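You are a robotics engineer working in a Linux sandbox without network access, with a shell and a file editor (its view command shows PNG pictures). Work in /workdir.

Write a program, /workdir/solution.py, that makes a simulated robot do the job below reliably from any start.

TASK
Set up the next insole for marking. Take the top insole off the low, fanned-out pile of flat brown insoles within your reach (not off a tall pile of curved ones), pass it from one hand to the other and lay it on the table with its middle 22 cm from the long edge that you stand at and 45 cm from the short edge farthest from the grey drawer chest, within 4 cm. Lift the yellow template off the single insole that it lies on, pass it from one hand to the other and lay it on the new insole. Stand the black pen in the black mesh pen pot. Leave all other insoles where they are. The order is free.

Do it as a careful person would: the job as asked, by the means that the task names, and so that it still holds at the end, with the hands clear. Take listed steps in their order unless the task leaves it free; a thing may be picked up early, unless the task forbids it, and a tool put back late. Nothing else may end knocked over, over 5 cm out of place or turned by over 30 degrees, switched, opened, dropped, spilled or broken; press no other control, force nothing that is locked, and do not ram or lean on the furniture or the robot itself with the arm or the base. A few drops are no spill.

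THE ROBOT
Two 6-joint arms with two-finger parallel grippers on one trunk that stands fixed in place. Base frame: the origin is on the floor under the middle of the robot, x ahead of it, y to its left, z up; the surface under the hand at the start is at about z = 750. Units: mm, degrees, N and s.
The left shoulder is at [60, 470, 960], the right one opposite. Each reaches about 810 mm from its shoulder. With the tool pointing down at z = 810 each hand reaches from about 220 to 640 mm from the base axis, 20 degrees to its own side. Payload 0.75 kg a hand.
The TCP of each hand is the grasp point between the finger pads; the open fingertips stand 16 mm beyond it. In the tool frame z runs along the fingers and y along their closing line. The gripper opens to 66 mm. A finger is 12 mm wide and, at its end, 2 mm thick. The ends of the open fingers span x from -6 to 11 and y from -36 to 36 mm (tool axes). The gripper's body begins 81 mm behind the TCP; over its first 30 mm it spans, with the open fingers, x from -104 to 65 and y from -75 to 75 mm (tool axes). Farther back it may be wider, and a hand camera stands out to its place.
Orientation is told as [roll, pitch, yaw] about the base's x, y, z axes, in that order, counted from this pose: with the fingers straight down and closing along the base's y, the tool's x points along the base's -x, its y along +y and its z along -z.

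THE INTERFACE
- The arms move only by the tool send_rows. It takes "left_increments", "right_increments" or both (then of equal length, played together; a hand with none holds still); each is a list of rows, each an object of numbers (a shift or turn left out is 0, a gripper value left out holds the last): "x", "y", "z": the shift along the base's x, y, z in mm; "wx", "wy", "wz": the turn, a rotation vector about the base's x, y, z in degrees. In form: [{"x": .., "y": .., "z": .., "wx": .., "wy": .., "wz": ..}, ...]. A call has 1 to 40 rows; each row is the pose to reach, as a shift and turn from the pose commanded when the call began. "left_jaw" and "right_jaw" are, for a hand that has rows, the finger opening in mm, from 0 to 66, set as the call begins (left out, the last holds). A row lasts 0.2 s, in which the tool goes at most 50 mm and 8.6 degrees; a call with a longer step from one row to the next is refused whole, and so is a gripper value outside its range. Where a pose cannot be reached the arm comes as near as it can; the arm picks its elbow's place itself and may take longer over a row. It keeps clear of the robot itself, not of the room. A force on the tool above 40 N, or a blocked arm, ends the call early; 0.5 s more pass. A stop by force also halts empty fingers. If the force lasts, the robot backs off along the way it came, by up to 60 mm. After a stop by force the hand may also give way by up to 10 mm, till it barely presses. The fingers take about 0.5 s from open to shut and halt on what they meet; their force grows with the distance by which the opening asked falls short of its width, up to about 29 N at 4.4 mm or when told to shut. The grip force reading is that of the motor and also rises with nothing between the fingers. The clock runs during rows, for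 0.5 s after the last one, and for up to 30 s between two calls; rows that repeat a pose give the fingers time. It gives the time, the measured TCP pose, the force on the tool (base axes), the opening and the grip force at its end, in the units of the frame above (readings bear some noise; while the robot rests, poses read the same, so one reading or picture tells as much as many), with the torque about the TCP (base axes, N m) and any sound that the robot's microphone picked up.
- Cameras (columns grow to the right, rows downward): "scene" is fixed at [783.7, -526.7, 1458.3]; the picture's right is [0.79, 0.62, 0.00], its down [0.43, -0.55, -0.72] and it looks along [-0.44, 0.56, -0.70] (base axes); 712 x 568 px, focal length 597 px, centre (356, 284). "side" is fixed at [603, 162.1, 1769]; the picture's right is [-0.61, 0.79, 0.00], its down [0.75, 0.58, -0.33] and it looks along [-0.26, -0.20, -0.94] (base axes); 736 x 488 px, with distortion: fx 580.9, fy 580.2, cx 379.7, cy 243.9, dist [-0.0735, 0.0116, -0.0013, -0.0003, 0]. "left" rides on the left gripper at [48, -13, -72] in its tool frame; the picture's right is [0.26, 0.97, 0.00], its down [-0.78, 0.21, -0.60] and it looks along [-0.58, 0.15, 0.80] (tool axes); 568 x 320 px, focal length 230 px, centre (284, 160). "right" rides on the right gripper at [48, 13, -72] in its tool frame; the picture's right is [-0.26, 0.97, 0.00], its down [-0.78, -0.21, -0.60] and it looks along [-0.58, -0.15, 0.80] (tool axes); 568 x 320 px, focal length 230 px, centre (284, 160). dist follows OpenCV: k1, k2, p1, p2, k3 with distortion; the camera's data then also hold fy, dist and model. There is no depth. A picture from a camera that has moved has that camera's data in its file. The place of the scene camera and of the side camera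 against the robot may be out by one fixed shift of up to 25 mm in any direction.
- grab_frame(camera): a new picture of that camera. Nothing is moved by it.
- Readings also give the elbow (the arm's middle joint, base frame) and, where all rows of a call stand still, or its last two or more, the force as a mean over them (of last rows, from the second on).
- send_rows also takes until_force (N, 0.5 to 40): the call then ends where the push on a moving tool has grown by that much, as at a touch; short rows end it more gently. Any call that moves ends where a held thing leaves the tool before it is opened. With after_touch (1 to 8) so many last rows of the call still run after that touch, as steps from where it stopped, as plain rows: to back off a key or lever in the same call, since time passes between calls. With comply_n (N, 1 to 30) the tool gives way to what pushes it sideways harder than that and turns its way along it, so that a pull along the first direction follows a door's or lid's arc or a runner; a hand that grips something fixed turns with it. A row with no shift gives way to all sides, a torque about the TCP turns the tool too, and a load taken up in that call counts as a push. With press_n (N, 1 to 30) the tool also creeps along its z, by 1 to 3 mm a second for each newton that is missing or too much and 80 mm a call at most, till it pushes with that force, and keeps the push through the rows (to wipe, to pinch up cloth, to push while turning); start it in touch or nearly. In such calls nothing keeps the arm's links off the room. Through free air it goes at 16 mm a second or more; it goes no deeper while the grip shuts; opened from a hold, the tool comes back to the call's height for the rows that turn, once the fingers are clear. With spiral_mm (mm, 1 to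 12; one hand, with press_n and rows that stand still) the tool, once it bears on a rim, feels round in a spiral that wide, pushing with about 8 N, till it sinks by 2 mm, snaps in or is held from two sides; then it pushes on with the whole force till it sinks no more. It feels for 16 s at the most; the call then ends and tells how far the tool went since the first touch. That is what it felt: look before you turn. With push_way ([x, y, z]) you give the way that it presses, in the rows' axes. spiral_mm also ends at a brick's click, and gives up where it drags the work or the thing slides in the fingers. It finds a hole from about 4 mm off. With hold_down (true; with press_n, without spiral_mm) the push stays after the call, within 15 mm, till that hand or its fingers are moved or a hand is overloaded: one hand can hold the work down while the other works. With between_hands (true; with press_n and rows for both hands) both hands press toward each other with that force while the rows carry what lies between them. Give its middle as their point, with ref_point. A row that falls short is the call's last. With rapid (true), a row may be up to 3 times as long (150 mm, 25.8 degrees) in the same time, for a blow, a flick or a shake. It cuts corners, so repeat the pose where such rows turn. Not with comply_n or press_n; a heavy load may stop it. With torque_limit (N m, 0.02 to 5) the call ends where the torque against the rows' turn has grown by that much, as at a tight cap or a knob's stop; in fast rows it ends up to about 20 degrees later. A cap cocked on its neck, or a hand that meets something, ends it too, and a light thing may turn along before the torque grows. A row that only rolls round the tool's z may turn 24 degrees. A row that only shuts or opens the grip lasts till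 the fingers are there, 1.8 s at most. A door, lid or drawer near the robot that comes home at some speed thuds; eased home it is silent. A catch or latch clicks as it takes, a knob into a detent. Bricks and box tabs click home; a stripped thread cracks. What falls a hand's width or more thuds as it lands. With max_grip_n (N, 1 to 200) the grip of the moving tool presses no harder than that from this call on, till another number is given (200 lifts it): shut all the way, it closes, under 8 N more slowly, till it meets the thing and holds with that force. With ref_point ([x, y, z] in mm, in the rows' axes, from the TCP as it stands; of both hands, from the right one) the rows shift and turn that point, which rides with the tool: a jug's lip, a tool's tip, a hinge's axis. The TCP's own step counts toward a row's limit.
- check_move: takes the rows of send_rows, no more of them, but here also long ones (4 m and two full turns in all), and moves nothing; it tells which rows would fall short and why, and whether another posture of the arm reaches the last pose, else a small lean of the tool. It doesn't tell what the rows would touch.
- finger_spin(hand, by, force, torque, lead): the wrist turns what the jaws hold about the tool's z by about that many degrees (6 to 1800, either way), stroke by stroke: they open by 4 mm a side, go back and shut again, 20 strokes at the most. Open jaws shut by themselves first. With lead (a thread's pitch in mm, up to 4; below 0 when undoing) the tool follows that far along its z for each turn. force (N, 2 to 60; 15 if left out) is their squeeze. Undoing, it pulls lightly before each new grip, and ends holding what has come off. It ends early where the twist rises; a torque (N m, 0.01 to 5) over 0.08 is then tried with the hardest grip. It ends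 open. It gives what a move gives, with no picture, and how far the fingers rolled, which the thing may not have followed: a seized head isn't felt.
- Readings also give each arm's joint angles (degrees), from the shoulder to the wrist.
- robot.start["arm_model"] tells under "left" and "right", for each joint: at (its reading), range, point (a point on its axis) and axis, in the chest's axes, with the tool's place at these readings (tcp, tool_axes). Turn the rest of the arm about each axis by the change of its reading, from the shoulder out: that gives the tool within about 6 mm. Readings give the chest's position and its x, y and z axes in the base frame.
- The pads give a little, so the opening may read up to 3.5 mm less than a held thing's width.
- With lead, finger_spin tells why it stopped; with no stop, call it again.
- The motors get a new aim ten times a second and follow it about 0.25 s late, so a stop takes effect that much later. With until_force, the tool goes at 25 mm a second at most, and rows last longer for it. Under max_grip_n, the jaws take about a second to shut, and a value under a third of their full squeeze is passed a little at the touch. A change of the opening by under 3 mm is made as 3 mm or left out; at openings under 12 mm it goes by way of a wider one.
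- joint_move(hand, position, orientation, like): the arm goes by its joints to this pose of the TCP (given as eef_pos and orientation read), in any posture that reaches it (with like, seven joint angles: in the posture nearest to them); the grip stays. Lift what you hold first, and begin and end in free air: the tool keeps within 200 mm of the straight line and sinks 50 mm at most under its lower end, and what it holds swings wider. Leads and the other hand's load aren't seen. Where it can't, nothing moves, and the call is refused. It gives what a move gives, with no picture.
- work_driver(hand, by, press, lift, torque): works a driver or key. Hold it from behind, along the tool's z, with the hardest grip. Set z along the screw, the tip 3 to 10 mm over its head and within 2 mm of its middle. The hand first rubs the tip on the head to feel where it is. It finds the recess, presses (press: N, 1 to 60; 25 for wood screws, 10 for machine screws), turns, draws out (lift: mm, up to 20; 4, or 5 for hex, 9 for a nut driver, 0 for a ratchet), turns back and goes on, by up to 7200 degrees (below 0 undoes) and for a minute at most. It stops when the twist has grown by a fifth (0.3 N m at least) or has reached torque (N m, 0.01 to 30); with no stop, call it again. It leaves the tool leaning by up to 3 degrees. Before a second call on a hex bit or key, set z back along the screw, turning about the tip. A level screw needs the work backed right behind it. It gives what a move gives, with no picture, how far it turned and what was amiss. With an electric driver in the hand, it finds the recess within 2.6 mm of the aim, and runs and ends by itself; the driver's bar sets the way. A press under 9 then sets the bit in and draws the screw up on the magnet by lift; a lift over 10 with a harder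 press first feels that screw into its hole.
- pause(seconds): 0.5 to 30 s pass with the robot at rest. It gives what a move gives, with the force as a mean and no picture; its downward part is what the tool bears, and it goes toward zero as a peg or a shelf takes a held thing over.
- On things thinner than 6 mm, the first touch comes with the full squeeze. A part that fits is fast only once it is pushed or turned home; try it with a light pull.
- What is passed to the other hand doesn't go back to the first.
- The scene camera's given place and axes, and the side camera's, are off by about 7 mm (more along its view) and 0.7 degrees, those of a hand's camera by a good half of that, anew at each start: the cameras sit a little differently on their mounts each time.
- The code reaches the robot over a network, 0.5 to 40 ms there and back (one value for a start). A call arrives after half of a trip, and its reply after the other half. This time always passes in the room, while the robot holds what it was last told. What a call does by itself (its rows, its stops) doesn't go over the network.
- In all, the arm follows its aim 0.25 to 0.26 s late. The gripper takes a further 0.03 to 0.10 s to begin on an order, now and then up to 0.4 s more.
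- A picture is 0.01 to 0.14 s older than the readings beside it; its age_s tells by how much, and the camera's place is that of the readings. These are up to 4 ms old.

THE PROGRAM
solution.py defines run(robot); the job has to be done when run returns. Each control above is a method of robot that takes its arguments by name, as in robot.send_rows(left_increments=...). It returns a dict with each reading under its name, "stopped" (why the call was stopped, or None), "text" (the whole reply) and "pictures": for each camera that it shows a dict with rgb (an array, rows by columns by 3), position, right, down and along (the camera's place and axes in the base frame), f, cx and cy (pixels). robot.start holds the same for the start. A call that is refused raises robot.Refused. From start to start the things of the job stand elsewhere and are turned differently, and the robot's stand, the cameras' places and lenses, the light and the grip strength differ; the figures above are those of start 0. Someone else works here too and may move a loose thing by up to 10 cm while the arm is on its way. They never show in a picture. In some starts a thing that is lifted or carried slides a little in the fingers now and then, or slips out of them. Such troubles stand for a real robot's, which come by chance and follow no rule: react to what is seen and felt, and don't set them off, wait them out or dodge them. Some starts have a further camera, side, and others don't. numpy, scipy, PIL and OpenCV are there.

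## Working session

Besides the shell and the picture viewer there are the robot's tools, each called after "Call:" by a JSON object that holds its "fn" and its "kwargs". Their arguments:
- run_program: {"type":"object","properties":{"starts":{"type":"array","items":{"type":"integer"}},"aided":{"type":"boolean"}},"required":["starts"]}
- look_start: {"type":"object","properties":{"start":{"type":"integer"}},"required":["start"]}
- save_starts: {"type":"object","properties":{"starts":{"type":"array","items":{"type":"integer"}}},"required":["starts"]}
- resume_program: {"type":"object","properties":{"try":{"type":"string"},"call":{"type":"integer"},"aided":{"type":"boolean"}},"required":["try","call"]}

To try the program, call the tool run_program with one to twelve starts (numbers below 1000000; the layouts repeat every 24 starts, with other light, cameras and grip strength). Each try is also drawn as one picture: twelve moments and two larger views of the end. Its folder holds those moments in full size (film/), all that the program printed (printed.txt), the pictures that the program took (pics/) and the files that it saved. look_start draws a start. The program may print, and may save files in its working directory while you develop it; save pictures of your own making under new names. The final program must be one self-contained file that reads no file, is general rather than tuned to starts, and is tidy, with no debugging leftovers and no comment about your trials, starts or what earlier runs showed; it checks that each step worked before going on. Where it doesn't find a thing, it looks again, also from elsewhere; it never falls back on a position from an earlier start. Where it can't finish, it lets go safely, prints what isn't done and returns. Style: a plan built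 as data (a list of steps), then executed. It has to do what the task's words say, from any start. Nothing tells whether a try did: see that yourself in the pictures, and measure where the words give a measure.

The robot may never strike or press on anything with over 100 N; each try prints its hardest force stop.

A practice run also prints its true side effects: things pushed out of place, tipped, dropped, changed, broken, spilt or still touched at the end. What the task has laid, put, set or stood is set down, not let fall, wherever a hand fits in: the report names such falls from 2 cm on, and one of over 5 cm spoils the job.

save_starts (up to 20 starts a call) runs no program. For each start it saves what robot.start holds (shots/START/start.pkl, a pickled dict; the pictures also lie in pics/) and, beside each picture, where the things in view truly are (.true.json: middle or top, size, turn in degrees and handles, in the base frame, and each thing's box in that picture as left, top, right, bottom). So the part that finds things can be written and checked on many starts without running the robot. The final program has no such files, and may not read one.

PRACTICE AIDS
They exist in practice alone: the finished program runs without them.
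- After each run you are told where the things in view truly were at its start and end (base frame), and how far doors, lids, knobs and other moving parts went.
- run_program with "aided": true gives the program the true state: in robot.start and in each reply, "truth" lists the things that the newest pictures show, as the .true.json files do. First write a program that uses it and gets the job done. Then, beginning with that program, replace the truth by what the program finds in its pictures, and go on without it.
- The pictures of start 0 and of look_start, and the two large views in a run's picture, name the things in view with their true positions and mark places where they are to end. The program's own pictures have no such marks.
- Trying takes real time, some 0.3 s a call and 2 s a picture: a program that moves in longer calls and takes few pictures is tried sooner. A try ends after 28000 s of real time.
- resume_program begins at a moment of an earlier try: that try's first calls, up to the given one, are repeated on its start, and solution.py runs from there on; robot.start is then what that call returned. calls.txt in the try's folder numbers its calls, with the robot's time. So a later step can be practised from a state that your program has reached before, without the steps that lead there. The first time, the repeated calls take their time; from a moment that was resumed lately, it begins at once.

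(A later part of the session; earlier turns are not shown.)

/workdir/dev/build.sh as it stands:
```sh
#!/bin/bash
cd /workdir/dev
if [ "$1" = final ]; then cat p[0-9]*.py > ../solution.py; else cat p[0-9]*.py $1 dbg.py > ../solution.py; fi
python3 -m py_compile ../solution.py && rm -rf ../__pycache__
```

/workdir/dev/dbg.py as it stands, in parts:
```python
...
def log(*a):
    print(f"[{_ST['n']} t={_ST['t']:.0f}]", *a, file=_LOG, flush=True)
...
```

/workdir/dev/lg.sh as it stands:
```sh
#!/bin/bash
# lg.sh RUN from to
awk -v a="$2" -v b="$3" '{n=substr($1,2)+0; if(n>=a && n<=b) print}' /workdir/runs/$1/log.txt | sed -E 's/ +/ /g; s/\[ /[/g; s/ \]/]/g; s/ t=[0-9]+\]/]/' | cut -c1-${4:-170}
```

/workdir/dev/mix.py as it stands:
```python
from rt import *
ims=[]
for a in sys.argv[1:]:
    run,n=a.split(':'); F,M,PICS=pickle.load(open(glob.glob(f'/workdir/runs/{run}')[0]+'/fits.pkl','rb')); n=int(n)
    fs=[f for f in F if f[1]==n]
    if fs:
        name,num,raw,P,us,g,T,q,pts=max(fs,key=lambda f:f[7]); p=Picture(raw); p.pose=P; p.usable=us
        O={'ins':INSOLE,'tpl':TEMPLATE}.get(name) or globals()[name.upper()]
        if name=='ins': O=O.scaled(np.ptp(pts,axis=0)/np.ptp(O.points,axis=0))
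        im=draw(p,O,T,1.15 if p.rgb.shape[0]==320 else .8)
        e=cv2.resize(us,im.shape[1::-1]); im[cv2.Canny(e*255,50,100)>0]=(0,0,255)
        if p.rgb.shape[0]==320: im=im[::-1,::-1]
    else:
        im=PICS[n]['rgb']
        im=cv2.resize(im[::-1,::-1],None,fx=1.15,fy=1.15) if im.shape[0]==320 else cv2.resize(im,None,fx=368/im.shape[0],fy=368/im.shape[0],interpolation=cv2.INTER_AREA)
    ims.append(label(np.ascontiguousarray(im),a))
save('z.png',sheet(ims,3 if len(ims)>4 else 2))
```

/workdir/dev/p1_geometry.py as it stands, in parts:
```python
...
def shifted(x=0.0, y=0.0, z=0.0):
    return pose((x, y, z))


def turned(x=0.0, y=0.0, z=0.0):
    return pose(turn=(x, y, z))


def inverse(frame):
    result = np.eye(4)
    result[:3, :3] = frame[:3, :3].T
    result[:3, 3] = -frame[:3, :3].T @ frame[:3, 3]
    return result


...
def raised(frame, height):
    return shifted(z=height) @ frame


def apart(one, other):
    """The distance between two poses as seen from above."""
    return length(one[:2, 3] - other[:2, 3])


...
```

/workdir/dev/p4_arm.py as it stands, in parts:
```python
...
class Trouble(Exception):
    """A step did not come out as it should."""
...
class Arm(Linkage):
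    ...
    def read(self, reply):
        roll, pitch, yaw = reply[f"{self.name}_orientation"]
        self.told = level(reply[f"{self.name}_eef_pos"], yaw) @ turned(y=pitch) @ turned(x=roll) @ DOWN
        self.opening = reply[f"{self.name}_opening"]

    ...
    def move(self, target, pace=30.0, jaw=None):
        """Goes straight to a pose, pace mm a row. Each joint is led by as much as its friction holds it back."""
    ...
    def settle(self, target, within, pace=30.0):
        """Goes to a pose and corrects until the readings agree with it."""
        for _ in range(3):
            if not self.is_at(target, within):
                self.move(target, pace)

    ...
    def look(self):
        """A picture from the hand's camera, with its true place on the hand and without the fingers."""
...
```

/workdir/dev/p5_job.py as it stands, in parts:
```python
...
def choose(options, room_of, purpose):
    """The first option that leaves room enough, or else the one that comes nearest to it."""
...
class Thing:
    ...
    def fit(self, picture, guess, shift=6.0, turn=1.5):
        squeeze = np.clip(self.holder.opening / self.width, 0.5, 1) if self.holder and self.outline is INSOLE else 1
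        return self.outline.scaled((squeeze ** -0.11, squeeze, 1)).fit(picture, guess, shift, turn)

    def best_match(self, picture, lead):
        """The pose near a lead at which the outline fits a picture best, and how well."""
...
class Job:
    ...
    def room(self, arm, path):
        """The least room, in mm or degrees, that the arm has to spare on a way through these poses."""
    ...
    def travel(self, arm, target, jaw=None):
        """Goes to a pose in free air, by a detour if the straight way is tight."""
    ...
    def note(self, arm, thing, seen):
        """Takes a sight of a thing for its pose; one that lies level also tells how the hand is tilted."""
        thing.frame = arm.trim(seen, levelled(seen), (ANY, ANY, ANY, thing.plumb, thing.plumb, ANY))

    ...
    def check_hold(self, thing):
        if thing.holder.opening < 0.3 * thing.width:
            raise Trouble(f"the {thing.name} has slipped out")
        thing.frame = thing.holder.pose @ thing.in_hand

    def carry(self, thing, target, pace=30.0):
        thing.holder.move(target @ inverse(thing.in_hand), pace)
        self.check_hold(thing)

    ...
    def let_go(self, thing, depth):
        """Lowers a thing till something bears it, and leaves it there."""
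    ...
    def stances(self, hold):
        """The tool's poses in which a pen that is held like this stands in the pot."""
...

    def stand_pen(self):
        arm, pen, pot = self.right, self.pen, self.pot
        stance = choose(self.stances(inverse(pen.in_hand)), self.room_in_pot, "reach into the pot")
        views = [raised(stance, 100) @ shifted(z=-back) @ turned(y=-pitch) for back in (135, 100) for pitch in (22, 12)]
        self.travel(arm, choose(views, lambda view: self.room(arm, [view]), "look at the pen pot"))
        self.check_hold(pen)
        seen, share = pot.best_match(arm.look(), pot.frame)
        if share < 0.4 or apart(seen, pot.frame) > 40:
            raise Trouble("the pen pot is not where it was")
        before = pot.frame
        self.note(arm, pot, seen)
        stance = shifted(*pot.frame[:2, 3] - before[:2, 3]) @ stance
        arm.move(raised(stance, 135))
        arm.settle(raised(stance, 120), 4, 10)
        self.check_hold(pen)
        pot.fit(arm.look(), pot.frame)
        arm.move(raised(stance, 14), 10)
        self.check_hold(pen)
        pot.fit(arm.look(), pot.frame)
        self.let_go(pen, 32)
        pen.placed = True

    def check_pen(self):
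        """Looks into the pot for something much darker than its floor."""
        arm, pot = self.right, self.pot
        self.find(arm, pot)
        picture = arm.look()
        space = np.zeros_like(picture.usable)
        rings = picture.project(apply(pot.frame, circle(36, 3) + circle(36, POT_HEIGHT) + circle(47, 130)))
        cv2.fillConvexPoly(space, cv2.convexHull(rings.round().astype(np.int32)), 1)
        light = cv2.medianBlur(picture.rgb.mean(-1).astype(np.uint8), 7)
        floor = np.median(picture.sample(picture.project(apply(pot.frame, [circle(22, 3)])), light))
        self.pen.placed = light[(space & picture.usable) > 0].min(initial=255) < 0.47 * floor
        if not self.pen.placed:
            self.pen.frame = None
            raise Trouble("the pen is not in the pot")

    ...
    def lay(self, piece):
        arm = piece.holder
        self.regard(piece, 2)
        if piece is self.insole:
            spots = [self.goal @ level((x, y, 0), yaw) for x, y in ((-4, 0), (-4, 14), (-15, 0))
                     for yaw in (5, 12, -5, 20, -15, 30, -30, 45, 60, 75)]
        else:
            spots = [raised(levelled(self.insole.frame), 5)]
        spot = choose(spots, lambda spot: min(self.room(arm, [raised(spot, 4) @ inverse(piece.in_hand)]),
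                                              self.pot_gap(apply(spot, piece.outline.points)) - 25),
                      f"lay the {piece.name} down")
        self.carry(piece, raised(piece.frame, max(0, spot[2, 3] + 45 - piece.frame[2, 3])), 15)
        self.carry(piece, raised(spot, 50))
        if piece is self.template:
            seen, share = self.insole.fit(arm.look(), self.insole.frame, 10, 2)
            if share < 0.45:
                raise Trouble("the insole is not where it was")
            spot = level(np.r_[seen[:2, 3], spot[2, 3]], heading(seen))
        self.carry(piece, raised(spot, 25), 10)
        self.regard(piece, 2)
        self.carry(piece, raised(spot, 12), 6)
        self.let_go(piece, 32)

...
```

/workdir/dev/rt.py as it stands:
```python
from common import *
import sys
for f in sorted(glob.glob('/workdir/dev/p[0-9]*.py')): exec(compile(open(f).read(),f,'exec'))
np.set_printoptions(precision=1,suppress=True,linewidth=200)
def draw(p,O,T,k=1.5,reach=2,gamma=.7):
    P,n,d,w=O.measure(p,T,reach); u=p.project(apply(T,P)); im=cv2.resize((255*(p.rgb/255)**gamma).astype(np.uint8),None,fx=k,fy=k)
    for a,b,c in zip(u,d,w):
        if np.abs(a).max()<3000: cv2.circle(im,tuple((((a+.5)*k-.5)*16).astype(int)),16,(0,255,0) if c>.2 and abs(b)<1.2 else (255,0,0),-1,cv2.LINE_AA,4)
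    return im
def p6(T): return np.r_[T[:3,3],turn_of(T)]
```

Call:
{"fn": "run_program", "kwargs": {"starts": [4,5,9,10], "aided": true}}

```text
start 4: the program ran to its end; ended at 254 s after 173 calls; force stops 0; side effects: none; picture: runs/018_start4/film.png
truly, at the start (base frame, mm): right insole middle [510.0, 311.0, 796.0], turned 0.0 degrees; table marking spot top [600.0, 30.0, 750.0], turned -90.0 degrees; left marking template middle [415.0, 175.0, 759.0], turned -5.0 degrees; pen middle [424.0, -42.0, 755.0], turned -63.0 degrees; pen pot middle [622.0, -220.0, 799.0], turned 66.0 degrees
truly, at the end (base frame, mm): right insole middle [554.0, -9.0, 756.0], turned 10.0 degrees; table marking spot top [600.0, 30.0, 750.0], turned -90.0 degrees; left marking template middle [557.0, -4.0, 760.0], turned 10.0 degrees; pen middle [630.0, -218.0, 816.0], turned 0.0 degrees; pen pot middle [622.0, -220.0, 799.0], turned 66.0 degrees; left insole middle [510.0, 316.0, 790.0], turned -1.0 degrees; left insole middle [510.0, 320.0, 784.0], turned 0.0 degrees; left insole middle [510.0, 326.0, 779.0], turned 0.0 degrees; left insole middle [510.0, 333.0, 773.0], turned 0.0 degrees; left insole middle [510.0, 340.0, 767.0], turned 0.0 degrees; left insole middle [510.0, 347.0, 761.0], turned 0.0 degrees; left insole middle [510.0, 354.0, 756.0], turned 0.0 degrees; left insole middle [450.0, 192.0, 755.0], turned 0.0 degrees
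All done.
calls 173 pics 55 t 253.6

start 5: the program ran to its end; ended at 249 s after 171 calls; force stops 0; side effects: none; picture: runs/018_start5/film.png
truly, at the start (base frame, mm): right insole middle [460.0, 211.0, 796.0], turned 0.0 degrees; table marking spot top [550.0, -70.0, 750.0], turned -90.0 degrees; left marking template middle [365.0, 75.0, 759.0], turned -5.0 degrees; pen middle [374.0, -142.0, 755.0], turned -63.0 degrees; pen pot middle [523.0, -317.0, 799.0], turned 134.0 degrees; left insole middle [401.0, 97.0, 755.0], turned -3.0 degrees; left insole middle [460.0, 214.0, 790.0], turned 0.0 degrees; left insole middle [460.0, 219.0, 784.0], turned 0.0 degrees; left insole middle [460.0, 226.0, 778.0], turned 0.0 degrees; left insole middle [460.0, 233.0, 773.0], turned 0.0 degrees; left insole middle [460.0, 240.0, 767.0], turned 0.0 degrees; left insole middle [460.0, 247.0, 761.0], turned 0.0 degrees; left insole middle [460.0, 254.0, 756.0], turned 0.0 degrees
truly, at the end (base frame, mm): right insole middle [514.0, -102.0, 756.0], turned 10.0 degrees; table marking spot top [550.0, -70.0, 750.0], turned -90.0 degrees; left marking template middle [517.0, -99.0, 760.0], turned 9.0 degrees; pen middle [532.0, -317.0, 816.0], turned -22.0 degrees; pen pot middle [523.0, -317.0, 799.0], turned 134.0 degrees; left insole middle [460.0, 216.0, 790.0], turned -1.0 degrees; left insole middle [460.0, 219.0, 784.0], turned 0.0 degrees; left insole middle [460.0, 226.0, 779.0], turned 0.0 degrees; left insole middle [460.0, 233.0, 773.0], turned 0.0 degrees; left insole middle [460.0, 240.0, 767.0], turned 0.0 degrees; left insole middle [460.0, 247.0, 761.0], turned 0.0 degrees; left insole middle [460.0, 254.0, 756.0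], turned 0.0 degrees; left insole middle [402.0, 89.0, 755.0], turned -1.0 degrees
All done.
calls 171 pics 54 t 248.9

start 9: the program ran to its end; ended at 251 s after 169 calls; force stops 0; side effects: none; picture: runs/018_start9/film.png
truly, at the start (base frame, mm): right insole middle [410.0, 161.0, 796.0], turned 0.0 degrees; table marking spot top [500.0, -120.0, 750.0], turned -90.0 degrees; left marking template middle [315.0, 25.0, 759.0], turned -5.0 degrees; pen middle [324.0, -192.0, 755.0], turned -63.0 degrees; pen pot middle [574.0, -342.0, 799.0], turned -176.0 degrees; left insole middle [351.0, 47.0, 755.0], turned -3.0 degrees; left insole middle [410.0, 164.0, 790.0], turned 0.0 degrees; left insole middle [410.0, 169.0, 784.0], turned 0.0 degrees; left insole middle [410.0, 176.0, 778.0], turned 0.0 degrees; left insole middle [410.0, 183.0, 773.0], turned 0.0 degrees; left insole middle [410.0, 190.0, 767.0], turned 0.0 degrees; left insole middle [410.0, 197.0, 761.0], turned 0.0 degrees; left insole middle [410.0, 204.0, 756.0], turned 0.0 degrees
truly, at the end (base frame, mm): right insole middle [467.0, -156.0, 756.0], turned 10.0 degrees; table marking spot top [500.0, -120.0, 750.0], turned -90.0 degrees; left marking template middle [472.0, -153.0, 761.0], turned 9.0 degrees; pen middle [582.0, -344.0, 815.0], turned -31.0 degrees; pen pot middle [574.0, -342.0, 799.0], turned -176.0 degrees; left insole middle [410.0, 167.0, 790.0], turned -1.0 degrees; left insole middle [410.0, 191.0, 767.0], turned 0.0 degrees; left insole middle [410.0, 197.0, 761.0], turned 0.0 degrees; left insole middle [410.0, 184.0, 773.0], turned 0.0 degrees; left insole middle [410.0, 204.0, 756.0], turned 0.0 degrees; left insole middle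 [410.0, 177.0, 779.0], turned 0.0 degrees; left insole middle [410.0, 170.0, 784.0], turned 0.0 degrees; left insole middle [351.0, 40.0, 755.0], turned -1.0 degrees
All done.
calls 169 pics 53 t 251.3

start 10: the program ran to its end; ended at 270 s after 176 calls; force stops 0; side effects: none; picture: runs/018_start10/film.png
truly, at the start (base frame, mm): right insole middle [460.0, 211.0, 796.0], turned 0.0 degrees; table marking spot top [550.0, -70.0, 750.0], turned -90.0 degrees; left marking template middle [365.0, 75.0, 759.0], turned -5.0 degrees; pen middle [374.0, -142.0, 755.0], turned -63.0 degrees; pen pot middle [454.0, -283.0, 799.0], turned -150.0 degrees; left insole middle [401.0, 97.0, 755.0], turned -3.0 degrees; left insole middle [460.0, 214.0, 790.0], turned 0.0 degrees; left insole middle [460.0, 219.0, 784.0], turned 0.0 degrees; left insole middle [460.0, 226.0, 778.0], turned 0.0 degrees; left insole middle [460.0, 233.0, 773.0], turned 0.0 degrees; left insole middle [460.0, 240.0, 767.0], turned 0.0 degrees; left insole middle [460.0, 247.0, 761.0], turned 0.0 degrees; left insole middle [460.0, 254.0, 756.0], turned 0.0 degrees
truly, at the end (base frame, mm): right insole middle [505.0, -104.0, 756.0], turned 8.0 degrees; table marking spot top [550.0, -70.0, 750.0], turned -90.0 degrees; left marking template middle [509.0, -100.0, 760.0], turned 8.0 degrees; pen middle [472.0, -289.0, 823.0], turned 169.0 degrees; pen pot middle [454.0, -283.0, 799.0], turned -150.0 degrees; left insole middle [460.0, 216.0, 790.0], turned -1.0 degrees; left insole middle [460.0, 219.0, 784.0], turned 0.0 degrees; left insole middle [460.0, 226.0, 779.0], turned 0.0 degrees; left insole middle [460.0, 233.0, 773.0], turned 0.0 degrees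; left insole middle [460.0, 240.0, 767.0], turned 0.0 degrees; left insole middle [460.0, 247.0, 761.0], turned 0.0 degrees; left insole middle [460.0, 254.0, 756.0], turned 0.0 degrees; left insole middle [401.0, 91.0, 755.0], turned -1.0 degrees
All done.
calls 176 pics 55 t 270.2
```

```bash
cd /workdir/dev; ./lg.sh 018_start4 27 112 140 | grep -v "fit .* q=0.[0-3]" | sed -E 's/ F \[.*\] op/ op/; s/ pot\(.*//' | cut -c1-135
```

```text
[27] truth ins(510,311,796 y0 t0) tem(415,175,759 y-5 t3) pen(485,-183,989 y-8 t56)
[27] fit pot pic 27 [623.9 -218.3 751.6 1.2 -1.6 -0.9] d [7.3 5.2 2.3 1.3 -1.1 0.] q=0.61
[27] fit pot pic 27 [624. -218.3 751.5 1.2 -1.6 0.] d [-1.6 2.2 1.5 1.2 -1.6 0.] q=0.61
[27] trim [0. 0. 0. -1.2 1.6 -0.] left [4.2 4.5 2.6 -0.2 0.7 -1.1] skew [-0.7 0.9 -1.5 2.1 2.4 -1.7]
[28] r move 127 -> [622.6 -221.1 1013.9 -89.1 12.3 140.8] err [-0.6 -3.6 -5.1 -0.2 0.4 0.4] op 8.1
[29] r move 11 -> [622.6 -221.1 998.9 -89.1 12.3 140.8] err [0.7 1.7 2.4 -0.2 -0.4 0.5] op 8.1
[30] truth ins(510,311,796 y0 t0) tem(415,175,759 y-5 t3) pen(626,-218,948 y-7 t80)
[30] fit pot pic 30 [625.9 -219.7 752.3 1.1 -0.9 1.1] d [6. 3.2 3.4 1. -0.2 0.] q=0.77
[31] r move 109 -> [622.6 -221.1 892.9 -89.1 12.3 140.8] err [-4.1 -1.4 0.3 0. -0.1 -0.2] op 8.1
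[32] truth ins(510,311,796 y0 t0) tem(415,175,759 y-5 t3) pen(620,-220,839 y-9 t79)
[32] == let_go pen 
[33] r move 4 -> [619.4 -222.8 889.4 -89.2 12.3 140.6] err [-1.6 -0.1 -1.9 -0. 0.3 -0.1] op 8.1
[38] touch_down 12.759498703462668 [619. -221.7 881. -90.1 12.3 140.3]
[39] r jaw 45 -> 45.0 0.1 moved [-0.2 0. 0.1 0. -0. -0.1]
[40] r move 50 -> [574.9 -209.5 901.9 -90.1 12.3 140.2] err [0.7 1. 0.6 -0.2 0.1 0.2] op 45.0
[41] r move 60 -> [575.6 -208.5 962.5 -90.1 12.4 140.5] err [0.5 1.6 -2.7 0.1 0.2 -0.] op 45.0
[41] == check_pen
[41] == find right pen pot
[42] r move 58 -> [565. -261. 976.1 -24.8 -15. 163.1] err [-0.8 -1.8 1.4 -0.4 0.4 -1.3] op 45.0
[43] truth ins(510,311,796 y0 t0) tem(415,175,759 y-5 t3) pen(630,-218,816 y0 t56)
[43] fit pot pic 43 [619.2 -218.8 749.7 1.2 0.9 1.1] d [-0.7 4. 0.8 1. 1.6 0.] q=0.83
[43] fit pot pic 43 [619.2 -218.8 749.7 1.2 0.9 0.] d [-1.7 1. -0.3 1.2 0.9 0.] q=0.82
[43] trim [0. 0. 0. -1.2 -1. 0.] left [-1.6 1. -0.4 -0.8 -0.5 -0.6] skew [-0.6 0.8 -1.3 1.7 2. -2.2]
[43] found pen pot [620.8 -219.8 750.1 0.8 0.5 1.7] cal 1.00
[45] r move 281 -> [320.8 -400.1 1000. 0. -0. 15.] err [1.3 1.6 15. -1.8 1.5 0.2] op 45.0
[45] == recover
[46] r jaw None -> 45.0 0.0 moved [-0.5 -0.4 -0.3 -0. 0.1 0.]
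[47] l jaw None -> 66.0 0.1 moved [-0.2 -0.4 -3.2 0.1 0.5 -0.1]
[48] l move 282 -> [399.4 130.6 960. -0. -0. -45.] err [0.9 1.8 -4.3 -0.1 -0.1 0.4] op 66.0
[49] == find_goal
[49] == find left table's corner
[50] l move 282 -> [320.8 400.1 1000. -0. -0. -15.] err [-0.6 -2.6 11.5 -0.4 -1.6 -0.1] op 66.0
[53] l move 80 -> [345.3 397.4 936. -0. -0. -3.] err [-1. 2.8 0.2 0.1 0.6 -0.3] op 66.0
[54] fit corner pic 54 [347.4 441.9 742. -0.8 0.4 -0.3] d [-7.6 -35.1 -8. -0.8 0.4 2.7] q=0.93
[54] fit corner pic 54 [345.4 439.9 752.1 -0.3 0.9 -0.2] d [5.4 5.9 2.1 -0.3 0.9 -3.2] q=0.91
[54] fit corner pic 54 [347. 441.4 744.3 -1.1 0.1 -0.3] d [-13. -17.6 -5.7 -1.1 0.2 5.7] q=0.93
[54] trim [0. 0. 0. 0.8 -0.4 -0.] left [-1.7 -3.3 -0.3 0.2 -0.1 0.6] skew [0.3 -0.1 0.1 -0.8 -0.2 0.]
[54] found table's corner [349.1 445.2 742.3 -0.2 0.1 -0.9] cal 1.00
[55] trim [0. 0. 0. 0.2 -0.1 1.] left [0.8 0.3 0.1 0.2 -0.1 0.] skew [0.3 -0.1 0.1 -0.7 -0.2 0.9]
[55] goal [567.5 -6.3 750. 0. 0. 0.1]
[55] == find left insole
[56] l move 68 -> [320.8 400.1 1000. -0. -0. -15.] err [2.7 -2.1 2.1 -0.6 -1.2 0.4] op 66.0
[59] l move 120 -> [413.5 332.9 956. -0. -0. 0.] err [-2.7 0.8 -6.3 0.7 1.1 -0.3] op 66.0
[60] fit ins pic 60 [502.6 309. 791. -0.8 2.2 -0.1] d [3.8 -2.7 1. -0.8 2.2 -0.1] q=0.93
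[60] fit ins pic 60 [502.8 309. 790.6 -0.9 2.1 -0.1] d [-20.1 1.2 20.6 -0.9 2.1 -0.1] q=0.93
[60] fit ins pic 60 [504.4 308.3 786.5 -1.7 0.8 0.3] d [-38.5 4.5 34.5 -1.7 0.8 0.3] q=0.83
[60] trim [0. 0. 0. 0.8 -2.2 -0.] left [-4.6 -1.9 -1.2 0.4 -1. -0.1] skew [0.6 -0.5 0.9 -1.6 -1.5 1.6]
[60] found insole [507.2 310.9 792.2 -0.4 1. -0.1] cal 1.00
[60] == take insole
[61] l move 105 -> [464.2 303.9 863.3 7.1 5.9 0.2] err [-1.6 2.6 -1.6 0.1 -0.1 -0.3] op 66.0
[62] fit ins pic 62 [508.1 311.4 791.6 -0.6 1.1 0.3] d [0.9 0.4 -0.5 -0.3 0.1 0.3] q=0.99
[62] rel [-53. -3. 53.9 7.9 4.8 -0.3]
[63] l move 27 -> [464.9 304.1 834.9 6.8 6.1 0.5] err [-0.9 -1.6 -0.3 0.1 0.5 0.] op 66.0
[64] fit ins pic 64 [508.3 311.7 791.8 -0.7 1. 0.4] d [0.2 0.3 0.2 -0.1 -0.1 0.2] q=0.94
[64] rel [-51.4 -7.1 26.8 7.8 5.5 0.1]
[65] l move 10 -> [463.8 302.7 825.1 7. 6.6 0.4] err [0.3 -0.6 0.7 -0.1 -0.2 0.] op 66.0
[66] fit ins pic 66 [508.5 311.8 791.7 -0.9 1. 0.4] d [0.1 0.1 -0.2 -0.2 -0. -0.] q=0.95
[66] rel [-51.2 -7.7 17.9 7.8 5.4 0.2]
[67] l move 2 -> [464.9 304.4 825.9 6.9 6.4 0.5] err [0.1 0.1 -1.2 -0.1 -0.1 0.4] op 66.0
[68] fit ins pic 68 [508.3 311.9 791.8 -0.8 0.9 0.4] d [-0.2 0.2 0.1 0.1 -0.1 -0.1] q=0.95
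[68] rel [-50. -5.4 16.8 7.7 5.5 0.6]
[69] l move 7 -> [464.8 304.7 818. 6.8 6.4 0.8] err [0.6 -0.3 0.6 -0.1 -0. -0.1] op 66.0
[70] fit ins pic 70 [508.4 311.9 792.1 -0.6 0.8 0.4] d [0.1 -0. 0.3 0.2 -0.1 -0.] q=0.93
[70] rel [-49.7 -5.4 10.9 7.5 5.6 0.5]
[71] l move 3 -> [466.5 307.4 819. 6.8 6.5 0.8] err [-0.1 -0.5 -1.3 0. -0.2 0.2] op 66.0
[72] fit ins pic 72 [508.2 311.9 791.8 -0.8 0.8 0.3] d [-0.2 0. -0.3 -0.1 0. -0.] q=0.96
[72] rel [-48.5 -3. 10.1 7.6 5.5 0.8]
[73] l move 3 -> [466.1 306.9 814.9 6.8 6.4 1.] err [0.3 -0. -0.3 0. 0. -0.] op 66.0
[77] touch_down 10.97692962863664 [467. 307.4 807.3 6.7 6.3 1.]
[78] fit ins pic 78 [508.5 312. 791.6 -1. 0.7 0.4] d [0.2 0.1 -0.2 -0.2 -0.1 0.1] q=0.92
[78] rel [-47.7 -2.4 -0.1 7.8 5.6 0.7]
[79] l jaw 0 -> 41.2 25.7 moved [1.1 -1.3 1.2 -0.3 -0.1 -0.]
[80] l move 25 -> [468.1 306.3 833.6 6.6 6.2 0.9] err [0.7 0. -2. 0.1 -0.1 0.1] op 40.9
[80] == hand_over insole
[81] truth ins(511,309,821 y1 t0) tem(415,175,759 y-5 t3) pen(630,-218,816 y0 t56)
[81] fit ins pic 81 [504.6 309. 816.5 -1. 0.5 1.] d [-4.5 -3.5 1.5 -0.2 -0.1 0.5] q=0.75
[82] l move 3 -> [468.7 306.6 835.4 6.7 6.1 1.1] err [-0.3 0.5 -0.7 0.1 0.1 0.1] op 40.9
[83] l move 249 -> [394.3 69.5 835. 6.7 6.8 20.1] err [1.4 3.8 -3.5 0.9 -0.4 -0.8] op 40.9
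[84] l move 6 -> [394.3 69.5 827. 6.7 6.8 20.1] err [-2. 0.8 -1.5 0.9 0.3 0.2] op 40.9
[85] truth ins(429,87,815 y20 t2) tem(415,175,759 y-5 t3) pen(630,-218,816 y0 t56)
[85] fit ins pic 85 [428.9 86.8 809.8 -4.4 -0.2 20.7] d [4. 1.9 -0.8 -5.1 -1.3 0.5] q=0.90
[86] r move 378 -> [249.2 -38.5 926.6 4. -44.7 21.3] err [-1.2 -2.1 -10.5 -1.4 0.1 -0.] op 66.0
[87] r move 84 -> [275.9 33.4 889.5 4. -44.7 21.3] err [-0.5 -1.5 -5.7 -0.4 0.1 -0.] op 66.0
[88] truth ins(429,87,814 y20 t2) tem(415,175,759 y-5 t3) pen(630,-218,816 y0 t56)
[88] fit ins pic 88 [435.3 83.9 807.6 -3.4 -0.5 18.2] d [6.3 -2.9 -2.3 1. -0.2 -2.4] q=0.68
[88] trim [-6.3 2.9 2.3 -1. 0.2 2.4] left [-4.5 0.5 2. -0.7 0.3 1.6] skew [-0.5 0.6 -1.1 1.6 1.7 -2.8]
[89] r move 61 -> [314.1 46.2 839.3 4. -45.1 19.5] err [-1.4 -2.5 -0.9 -0. -0.2 -0.] op 66.0
[90] fit ins pic 90 [432.9 86.6 807. -3.5 -1.3 18.9] d [-0.5 0.3 -0.9 0.3 -0.8 -0.1] q=0.50
[90] rel [-118.8 -3.6 17.4 -0.1 -44.4 0.1]
[91] r move 29 -> [332.5 51.8 817.1 4.1 -45.9 19.4] err [-0.6 -0.5 0.7 0.1 0.3 0.1] op 66.0
[92] fit ins pic 92 [432.6 86.4 806.5 -3.5 -1.4 18.9] d [-0.4 -0.2 -0.5 0. -0.1 -0.1] q=0.58
[92] rel [-98.3 -1.4 -2.5 0.2 -44.7 0.1]
[93] r jaw 0 -> 36.3 28.6 moved [-0.5 1.3 -2.9 -0.4 -0. 0.5]
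[94] l jaw 66 -> 66.0 0.0 moved [-0.3 0.1 -5.4 0.1 -0.2 0.]
[95] l move 25 -> [396.6 70.5 845.2 7.6 6.8 20.4] err [3.3 -3.7 6.4 -0.5 -0.3 0.1] op 66.0
[96] l move 100 -> [409.9 126.8 931.6 7. 6.6 20.5] err [1.4 -2.3 2. -0.5 0.2 0.2] op 66.0
[97] l move 298 -> [320.8 400.1 1000. -0. -0. -15.] err [2.2 0.7 11.7 -1.5 0.1 0.] op 66.0
[97] == lay insole
[98] truth ins(430,87,810 y20 t2) tem(415,175,759 y-5 t3) pen(630,-218,816 y0 t56)
[98] fit ins pic 98 [438.1 90.5 804.2 -2.5 -0.4 19.5] d [3.9 4.4 -2.1 0.6 1.2 0.9] q=0.67
[99] r move 0 -> [333. 52.9 813.9 4.1 -45.6 19.6] err [-0.4 0.2 0.7 -0. -0.1 -0.] op 38.4
[100] r move 139 -> [452.3 -17.1 809.5 0.8 -45.5 4.9] err [-1.3 -1.5 0. 0.2 0.1 -0.2] op 38.4
[101] r move 25 -> [452.3 -17.1 784.5 0.8 -45.5 4.9] err [-0.8 -0.8 1.5 -0.2 0. -0.1] op 38.4
[102] truth ins(554,-8,781 y5 t4) tem(415,175,759 y-5 t3) pen(630,-218,816 y0 t56)
[102] fit ins pic 102 [563.7 -7.8 774.9 1.7 0.1 4.5] d [0.6 -0.8 -0.7 1.9 0.1 -0.5] q=0.71
[103] r move 13 -> [451.8 -17. 772.3 -0.8 -45.5 6.2] err [-0.5 0.1 0.9 0.2 -0.2 0.1] op 38.4
[103] == let_go insole 
[104] r move 4 -> [451.2 -16.9 769.2 -0.5 -45.7 6.2] err [-0.2 0.5 -0.3 -0.3 -0. 0.1] op 38.4
[107] touch_down 5.0 [452.2 -14.1 768.6 -0.4 -46.1 6.2]
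[108] r jaw 66 -> 66.0 0.1 moved [0.4 -0.2 1.1 -0.1 -0. -0.]
[109] r move 50 -> [416.6 -15.9 804.4 -0.6 -46.1 6.2] err [0.7 2.5 -0.6 0.2 -0.6 0.2] op 66.0
[110] r move 71 -> [417.3 -13.4 875. -0.3 -46.7 6.4] err [0.3 1. -1.4 -0. 0.2 -0.2] op 66.0
[110] == check_insole
[110] == find right insole
[111] r move 57 -> [435.4 -47. 915. 12.9 -15.3 5.2] err [-0.2 0.8 -0.5 -0.2 0.7 -0.7] op 66.0
[112] truth ins(555,-3,756 y6 t0) tem(415,175,759 y-5 t3) pen(630,-218,816 y0 t56)
[112] fit ins pic 112 [549.4 -3.2 749.2 -0.2 1.4 6.2] d [-14.6 -0.2 -10.3 -0.6 2. 0.9] q=0.99
[112] fit ins pic 112 [549.4 -3.3 749.3 -0.3 1.4 6.2] d [2.5 0.9 -2.7 -0.3 1.4 0.2] q=0.99
[112] fit ins pic 112 [549.4 -3.3 749.3 -0.3 1.4 6.2] d [-1.5 0.9 -20.7 -0.4 1.4 0.2] q=0.98
[112] fit ins pic 112 [495.5 -29.2 790.8 -2.5 2.6 -164.8] d [0.6 3. 0.8 1.5 2. -2.9] q=0.51
[112] trim [0. 0. 0. 0.3 -1.4 -0.] left [-2.1 -1.5 -1.9 0.1 -0.9 -0.3] skew [-0.5 0.5 -0.9 1.4 1.2 -3.1]
[112] found insole [551.4 -1.8 751.2 -0.1 0.9 6.5] cal 1.00
```

```bash
cd /workdir/dev; for r in 4 5 9 10; do echo "-- $r"; grep -A22 "== stand_pen" ../runs/018_start$r/log.txt | grep "fit\|truth" | sed -E 's/ +/ /g; s/truth.*pen\(/pen(/' | cut -c1-120; done; python3 mix.py 018_start4:27 018_start4:30 018_start4:32 018_start4:90
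```

```text
-- 4
[27 t=46] pen(485,-183,989 y-8 t56) pot(622,-220,799 y66 t0)
[27 t=46] fit pot pic 27 [ 623.9 -218.3 751.6 1.2 -1.6 -0.9] d [ 7.3 5.2 2.3 1.3 -1.1 0. ] q=0.61
[27 t=46] fit pot pic 27 [ 624. -218.3 751.5 1.2 -1.6 0. ] d [-1.6 2.2 1.5 1.2 -1.6 0. ] q=0.61
[30 t=50] pen(626,-218,948 y-7 t80) pot(622,-220,799 y66 t0)
[30 t=50] fit pot pic 30 [ 625.9 -219.7 752.3 1.1 -0.9 1.1] d [ 6. 3.2 3.4 1. -0.2 0. ] q=0.77
[32 t=53] pen(620,-220,839 y-9 t79) pot(622,-220,799 y66 t0)
[32 t=53] fit pot pic 32 [ 627.5 -223.1 751.6 -0.1 -0.8 1.1] d [ 7.6 -0.2 2.7 -0.2 -0.2 -0. ] q=0.31
[43 t=70] pen(630,-218,816 y0 t56) pot(622,-220,799 y66 t0)
-- 5
[27 t=45] pen(394,-261,996 y-21 t57) pot(523,-317,799 y134 t0)
[27 t=45] fit pot pic 27 [ 522.4 -322.6 749.6 -0.5 -1. 1.1] d [ 3.5 -5. -2.9 -0.9 -1.3 -0. ] q=0.62
[27 t=45] fit pot pic 27 [ 522.4 -322.6 749.6 -0.5 -1. 0. ] d [ 0.4 0. -0.4 -0.5 -1. 0. ] q=0.62
[30 t=48] pen(528,-317,952 y-24 t81) pot(523,-317,799 y134 t0)
[30 t=48] fit pot pic 30 [ 520.2 -323.8 749.5 0.1 -0.1 0.8] d [ 0.6 -1.6 2. 0.3 0.5 0. ] q=0.84
[32 t=52] pen(528,-315,845 y-25 t80) pot(523,-317,799 y134 t0)
[32 t=52] fit pot pic 32 [ 522. -325.1 751.3 0.2 -0.5 0.8] d [ 2.3 -2.9 3.9 0.4 0.1 0. ] q=0.55
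[44 t=70] pen(532,-317,816 y-22 t55) pot(523,-317,799 y134 t0)
-- 9
[27 t=45] pen(454,-284,986 y-24 t56) pot(574,-342,799 y-176 t0)
[27 t=45] fit pot pic 27 [ 574.4 -340.8 759.3 -1. -1.6 -0.6] d [ 3.9 0.1 6.1 -0.8 -0.8 -0. ] q=0.71
[27 t=45] fit pot pic 27 [ 574.6 -340.8 759. -1. -1.6 0. ] d [-4.9 1.1 9. -1. -1.6 0. ] q=0.70
[27 t=45] fit pot pic 27 [ 622.5 -296.7 745.4 -4.7 3.9 -0. ] d [-1. 1.2 -4.6 -4.7 3.9 -0. ] q=0.27
[30 t=49] pen(580,-341,949 y-23 t80) pot(574,-342,799 y-176 t0)
[30 t=49] fit pot pic 30 [ 574.5 -342.8 756.2 -0.1 -0.6 -1.2] d [ 4.4 -2.9 0.5 0.3 0.4 0. ] q=0.31
[32 t=52] pen(577,-340,843 y-23 t79) pot(574,-342,799 y-176 t0)
[32 t=52] fit pot pic 32 [ 574.6 -343.6 756.6 -0.1 -0.6 -1.2] d [ 4.5 -3.7 0.9 0.4 0.4 0. ] q=0.41
-- 10
[30 t=60] pen(318,-249,988 y163 t57) pot(454,-283,799 y-150 t0)
[30 t=60] fit pot pic 30 [ 454.8 -287.8 750.9 -1.2 -1.1 -1.4] d [ 3.5 -3.4 0.1 -0.7 -0.9 0. ] q=0.70
[30 t=60] fit pot pic 30 [ 454.9 -287.7 750.9 -1.1 -1.2 -0. ] d [-1.4 -0.3 0.9 -1.1 -1.2 -0. ] q=0.71
[30 t=60] fit pot pic 30 [ 410. -273.3 749.2 0.3 3.5 -0. ] d [-2.3 -4. -0.8 0.3 3.5 -0. ] q=0.21
[33 t=64] pen(456,-285,948 y167 t80) pot(454,-283,799 y-150 t0)
[33 t=64] fit pot pic 33 [ 455.3 -285.2 749.1 0.4 -0.4 -0.8] d [4.1 0.6 1.6 0.7 0.3 0. ] q=0.86
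[35 t=67] pen(453,-287,847 y164 t80) pot(454,-283,799 y-150 t0)
[35 t=67] fit pot pic 35 [ 457.4 -286.6 750.2 -0.6 -1.8 -0.8] d [ 6.2 -0.8 2.7 -0.3 -1.1 0. ] q=0.39
```

View /workdir/view/z.png

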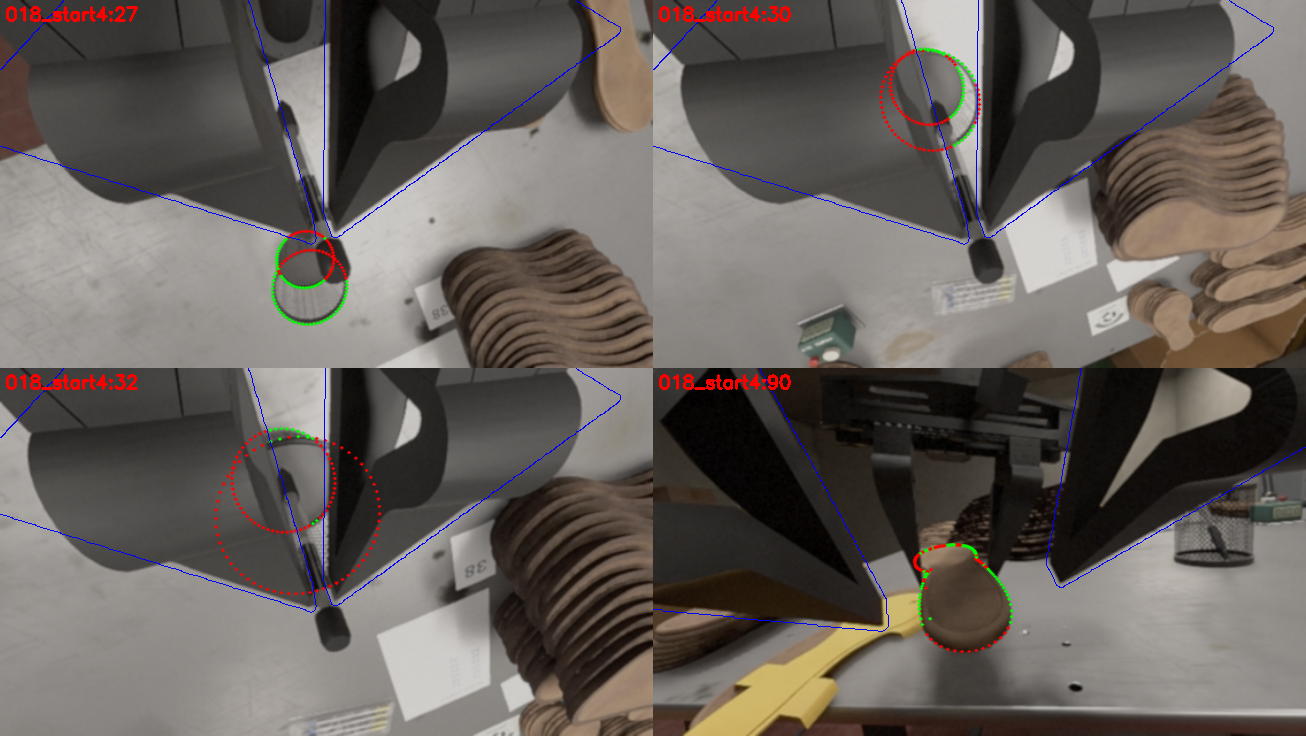

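```bash
cd /workdir/dev; python3 - <<'EOF'
s=open('p5_job.py').read()
a=s.index("    def stand_pen(self):"); b=s.index("    def check_pen(self):")
s=s[:a]+'''    def poise_pen(self):
        """Sights the pot from just behind it and brings the pen over it; tells whether the pot shows below."""
        arm, pen, pot = self.right, self.pen, self.pot
        stance = choose(self.stances(inverse(pen.in_hand)), self.room_in_pot, "reach into the pot")
        views = [raised(stance, 100) @ shifted(z=-back) @ turned(y=-pitch) for back in (140, 105) for pitch in (25, 15)]
        self.travel(arm, choose(views, lambda view: self.room(arm, [view]), "look at the pen pot"))
        self.check_hold(pen)
        expected, (seen, share) = pot.frame, pot.best_match(arm.look(), pot.frame)
        if share < 0.4 or apart(seen, expected) > 40:
            raise Trouble("the pen pot is not where it was")
        self.note(arm, pot, seen)
        stance = shifted(*pot.frame[:2, 3] - expected[:2, 3]) @ stance
        arm.move(raised(stance, 135))
        arm.settle(raised(stance, 120), 4, 10)
        self.check_hold(pen)
        seen, share = pot.fit(arm.look(), pot.frame)
        return share > 0.25 and apart(seen, pot.frame) < 15

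    def stand_pen(self):
        """The fingers may hide the pot from above; then a second sight of it in the same place has to do."""
        if not self.poise_pen():
            self.poise_pen()
        self.carry(self.pen, raised(self.pen.frame, -106), 10)
        self.let_go(self.pen, 32)
        self.pen.placed = True

'''+s[b:]
s=s.replace("for x, y in ((-4, 0), (-4, 14), (-15, 0))","for x, y in ((4, 2), (4, 15), (-8, 2))")
open('p5_job.py','w').write(s)
EOF
./build.sh ""; cat > sm.py <<'EOF'
import sys,glob,re,numpy as np
for r in sorted(glob.glob('/workdir/runs/'+sys.argv[1]+'*')):
    L=open(r+'/log.txt').read().split('\n'); out=r.split('/')[-1]+':'; rel=''; ph=''
    for i,l in enumerate(L):
        t=re.sub(r' +',' ',l).replace('[ ','[').replace(' ]',']')
        if '== ' in t and 'find' not in t: ph=t.split('== ')[1]
        if ' rel ' in t: rel=t.split('rel ')[1]
        if 'jaw 0 ' in t: out+=f" {ph.replace('hand_over','ho').replace('take','tk').replace('insole','I').replace('template','T').strip()}({' '.join(rel[1:].split()[:3])}|{t.split('-> ')[1].split()[0]})"
        if 'touch_down' in t and 'let_go' in ph: out+=' td%.0f'%float(t.split('touch_down ')[1].split()[0])
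        if 'TROUBLE' in t or '!!' in t: out+='\n     '+t+'\n    '
    print(out)
EOF
python3 sm.py 018
```

```text
018_start10: tk_pen(49.5 0.9 12.6|9.1) td19 tk I(-50.3 -2.2 -0.1|43.3) ho I(-97.3 -1.5 -3.1|37.5) td7 tk T(-20.4 0.7 7.|34.7) ho T(-89. 1. -0.5|39.1) td8
018_start4: tk_pen(-53.9 3.3 12.1|8.1) td13 tk I(-47.7 -2.4 -0.1|41.2) ho I(-98.3 -1.4 -2.5|36.3) td5 tk T(-22.4 2.2 7.2|34.1) ho T(-88.8 1.2 1.4|39.1) td12
018_start5: tk_pen(-52.3 1.9 13.4|8.3) td16 tk I(-48.2 -2.1 -1.|44.2) ho I(-101.3 -1.4 -4.4|36.7) td3 tk T(-24.6 1.3 6.1|34.5) ho T(-89. 1.1 0.9|39.1) td10
018_start9: tk_pen(-52.5 1.5 14.5|8.1) td16 tk I(-45.3 -1.6 -0.7|40.9) ho I(-98.1 -1.1 -3.|36.0) td9 tk T(-20.5 1.5 6.8|34.5) ho T(-88.6 1. 1.8|38.9) td12
```

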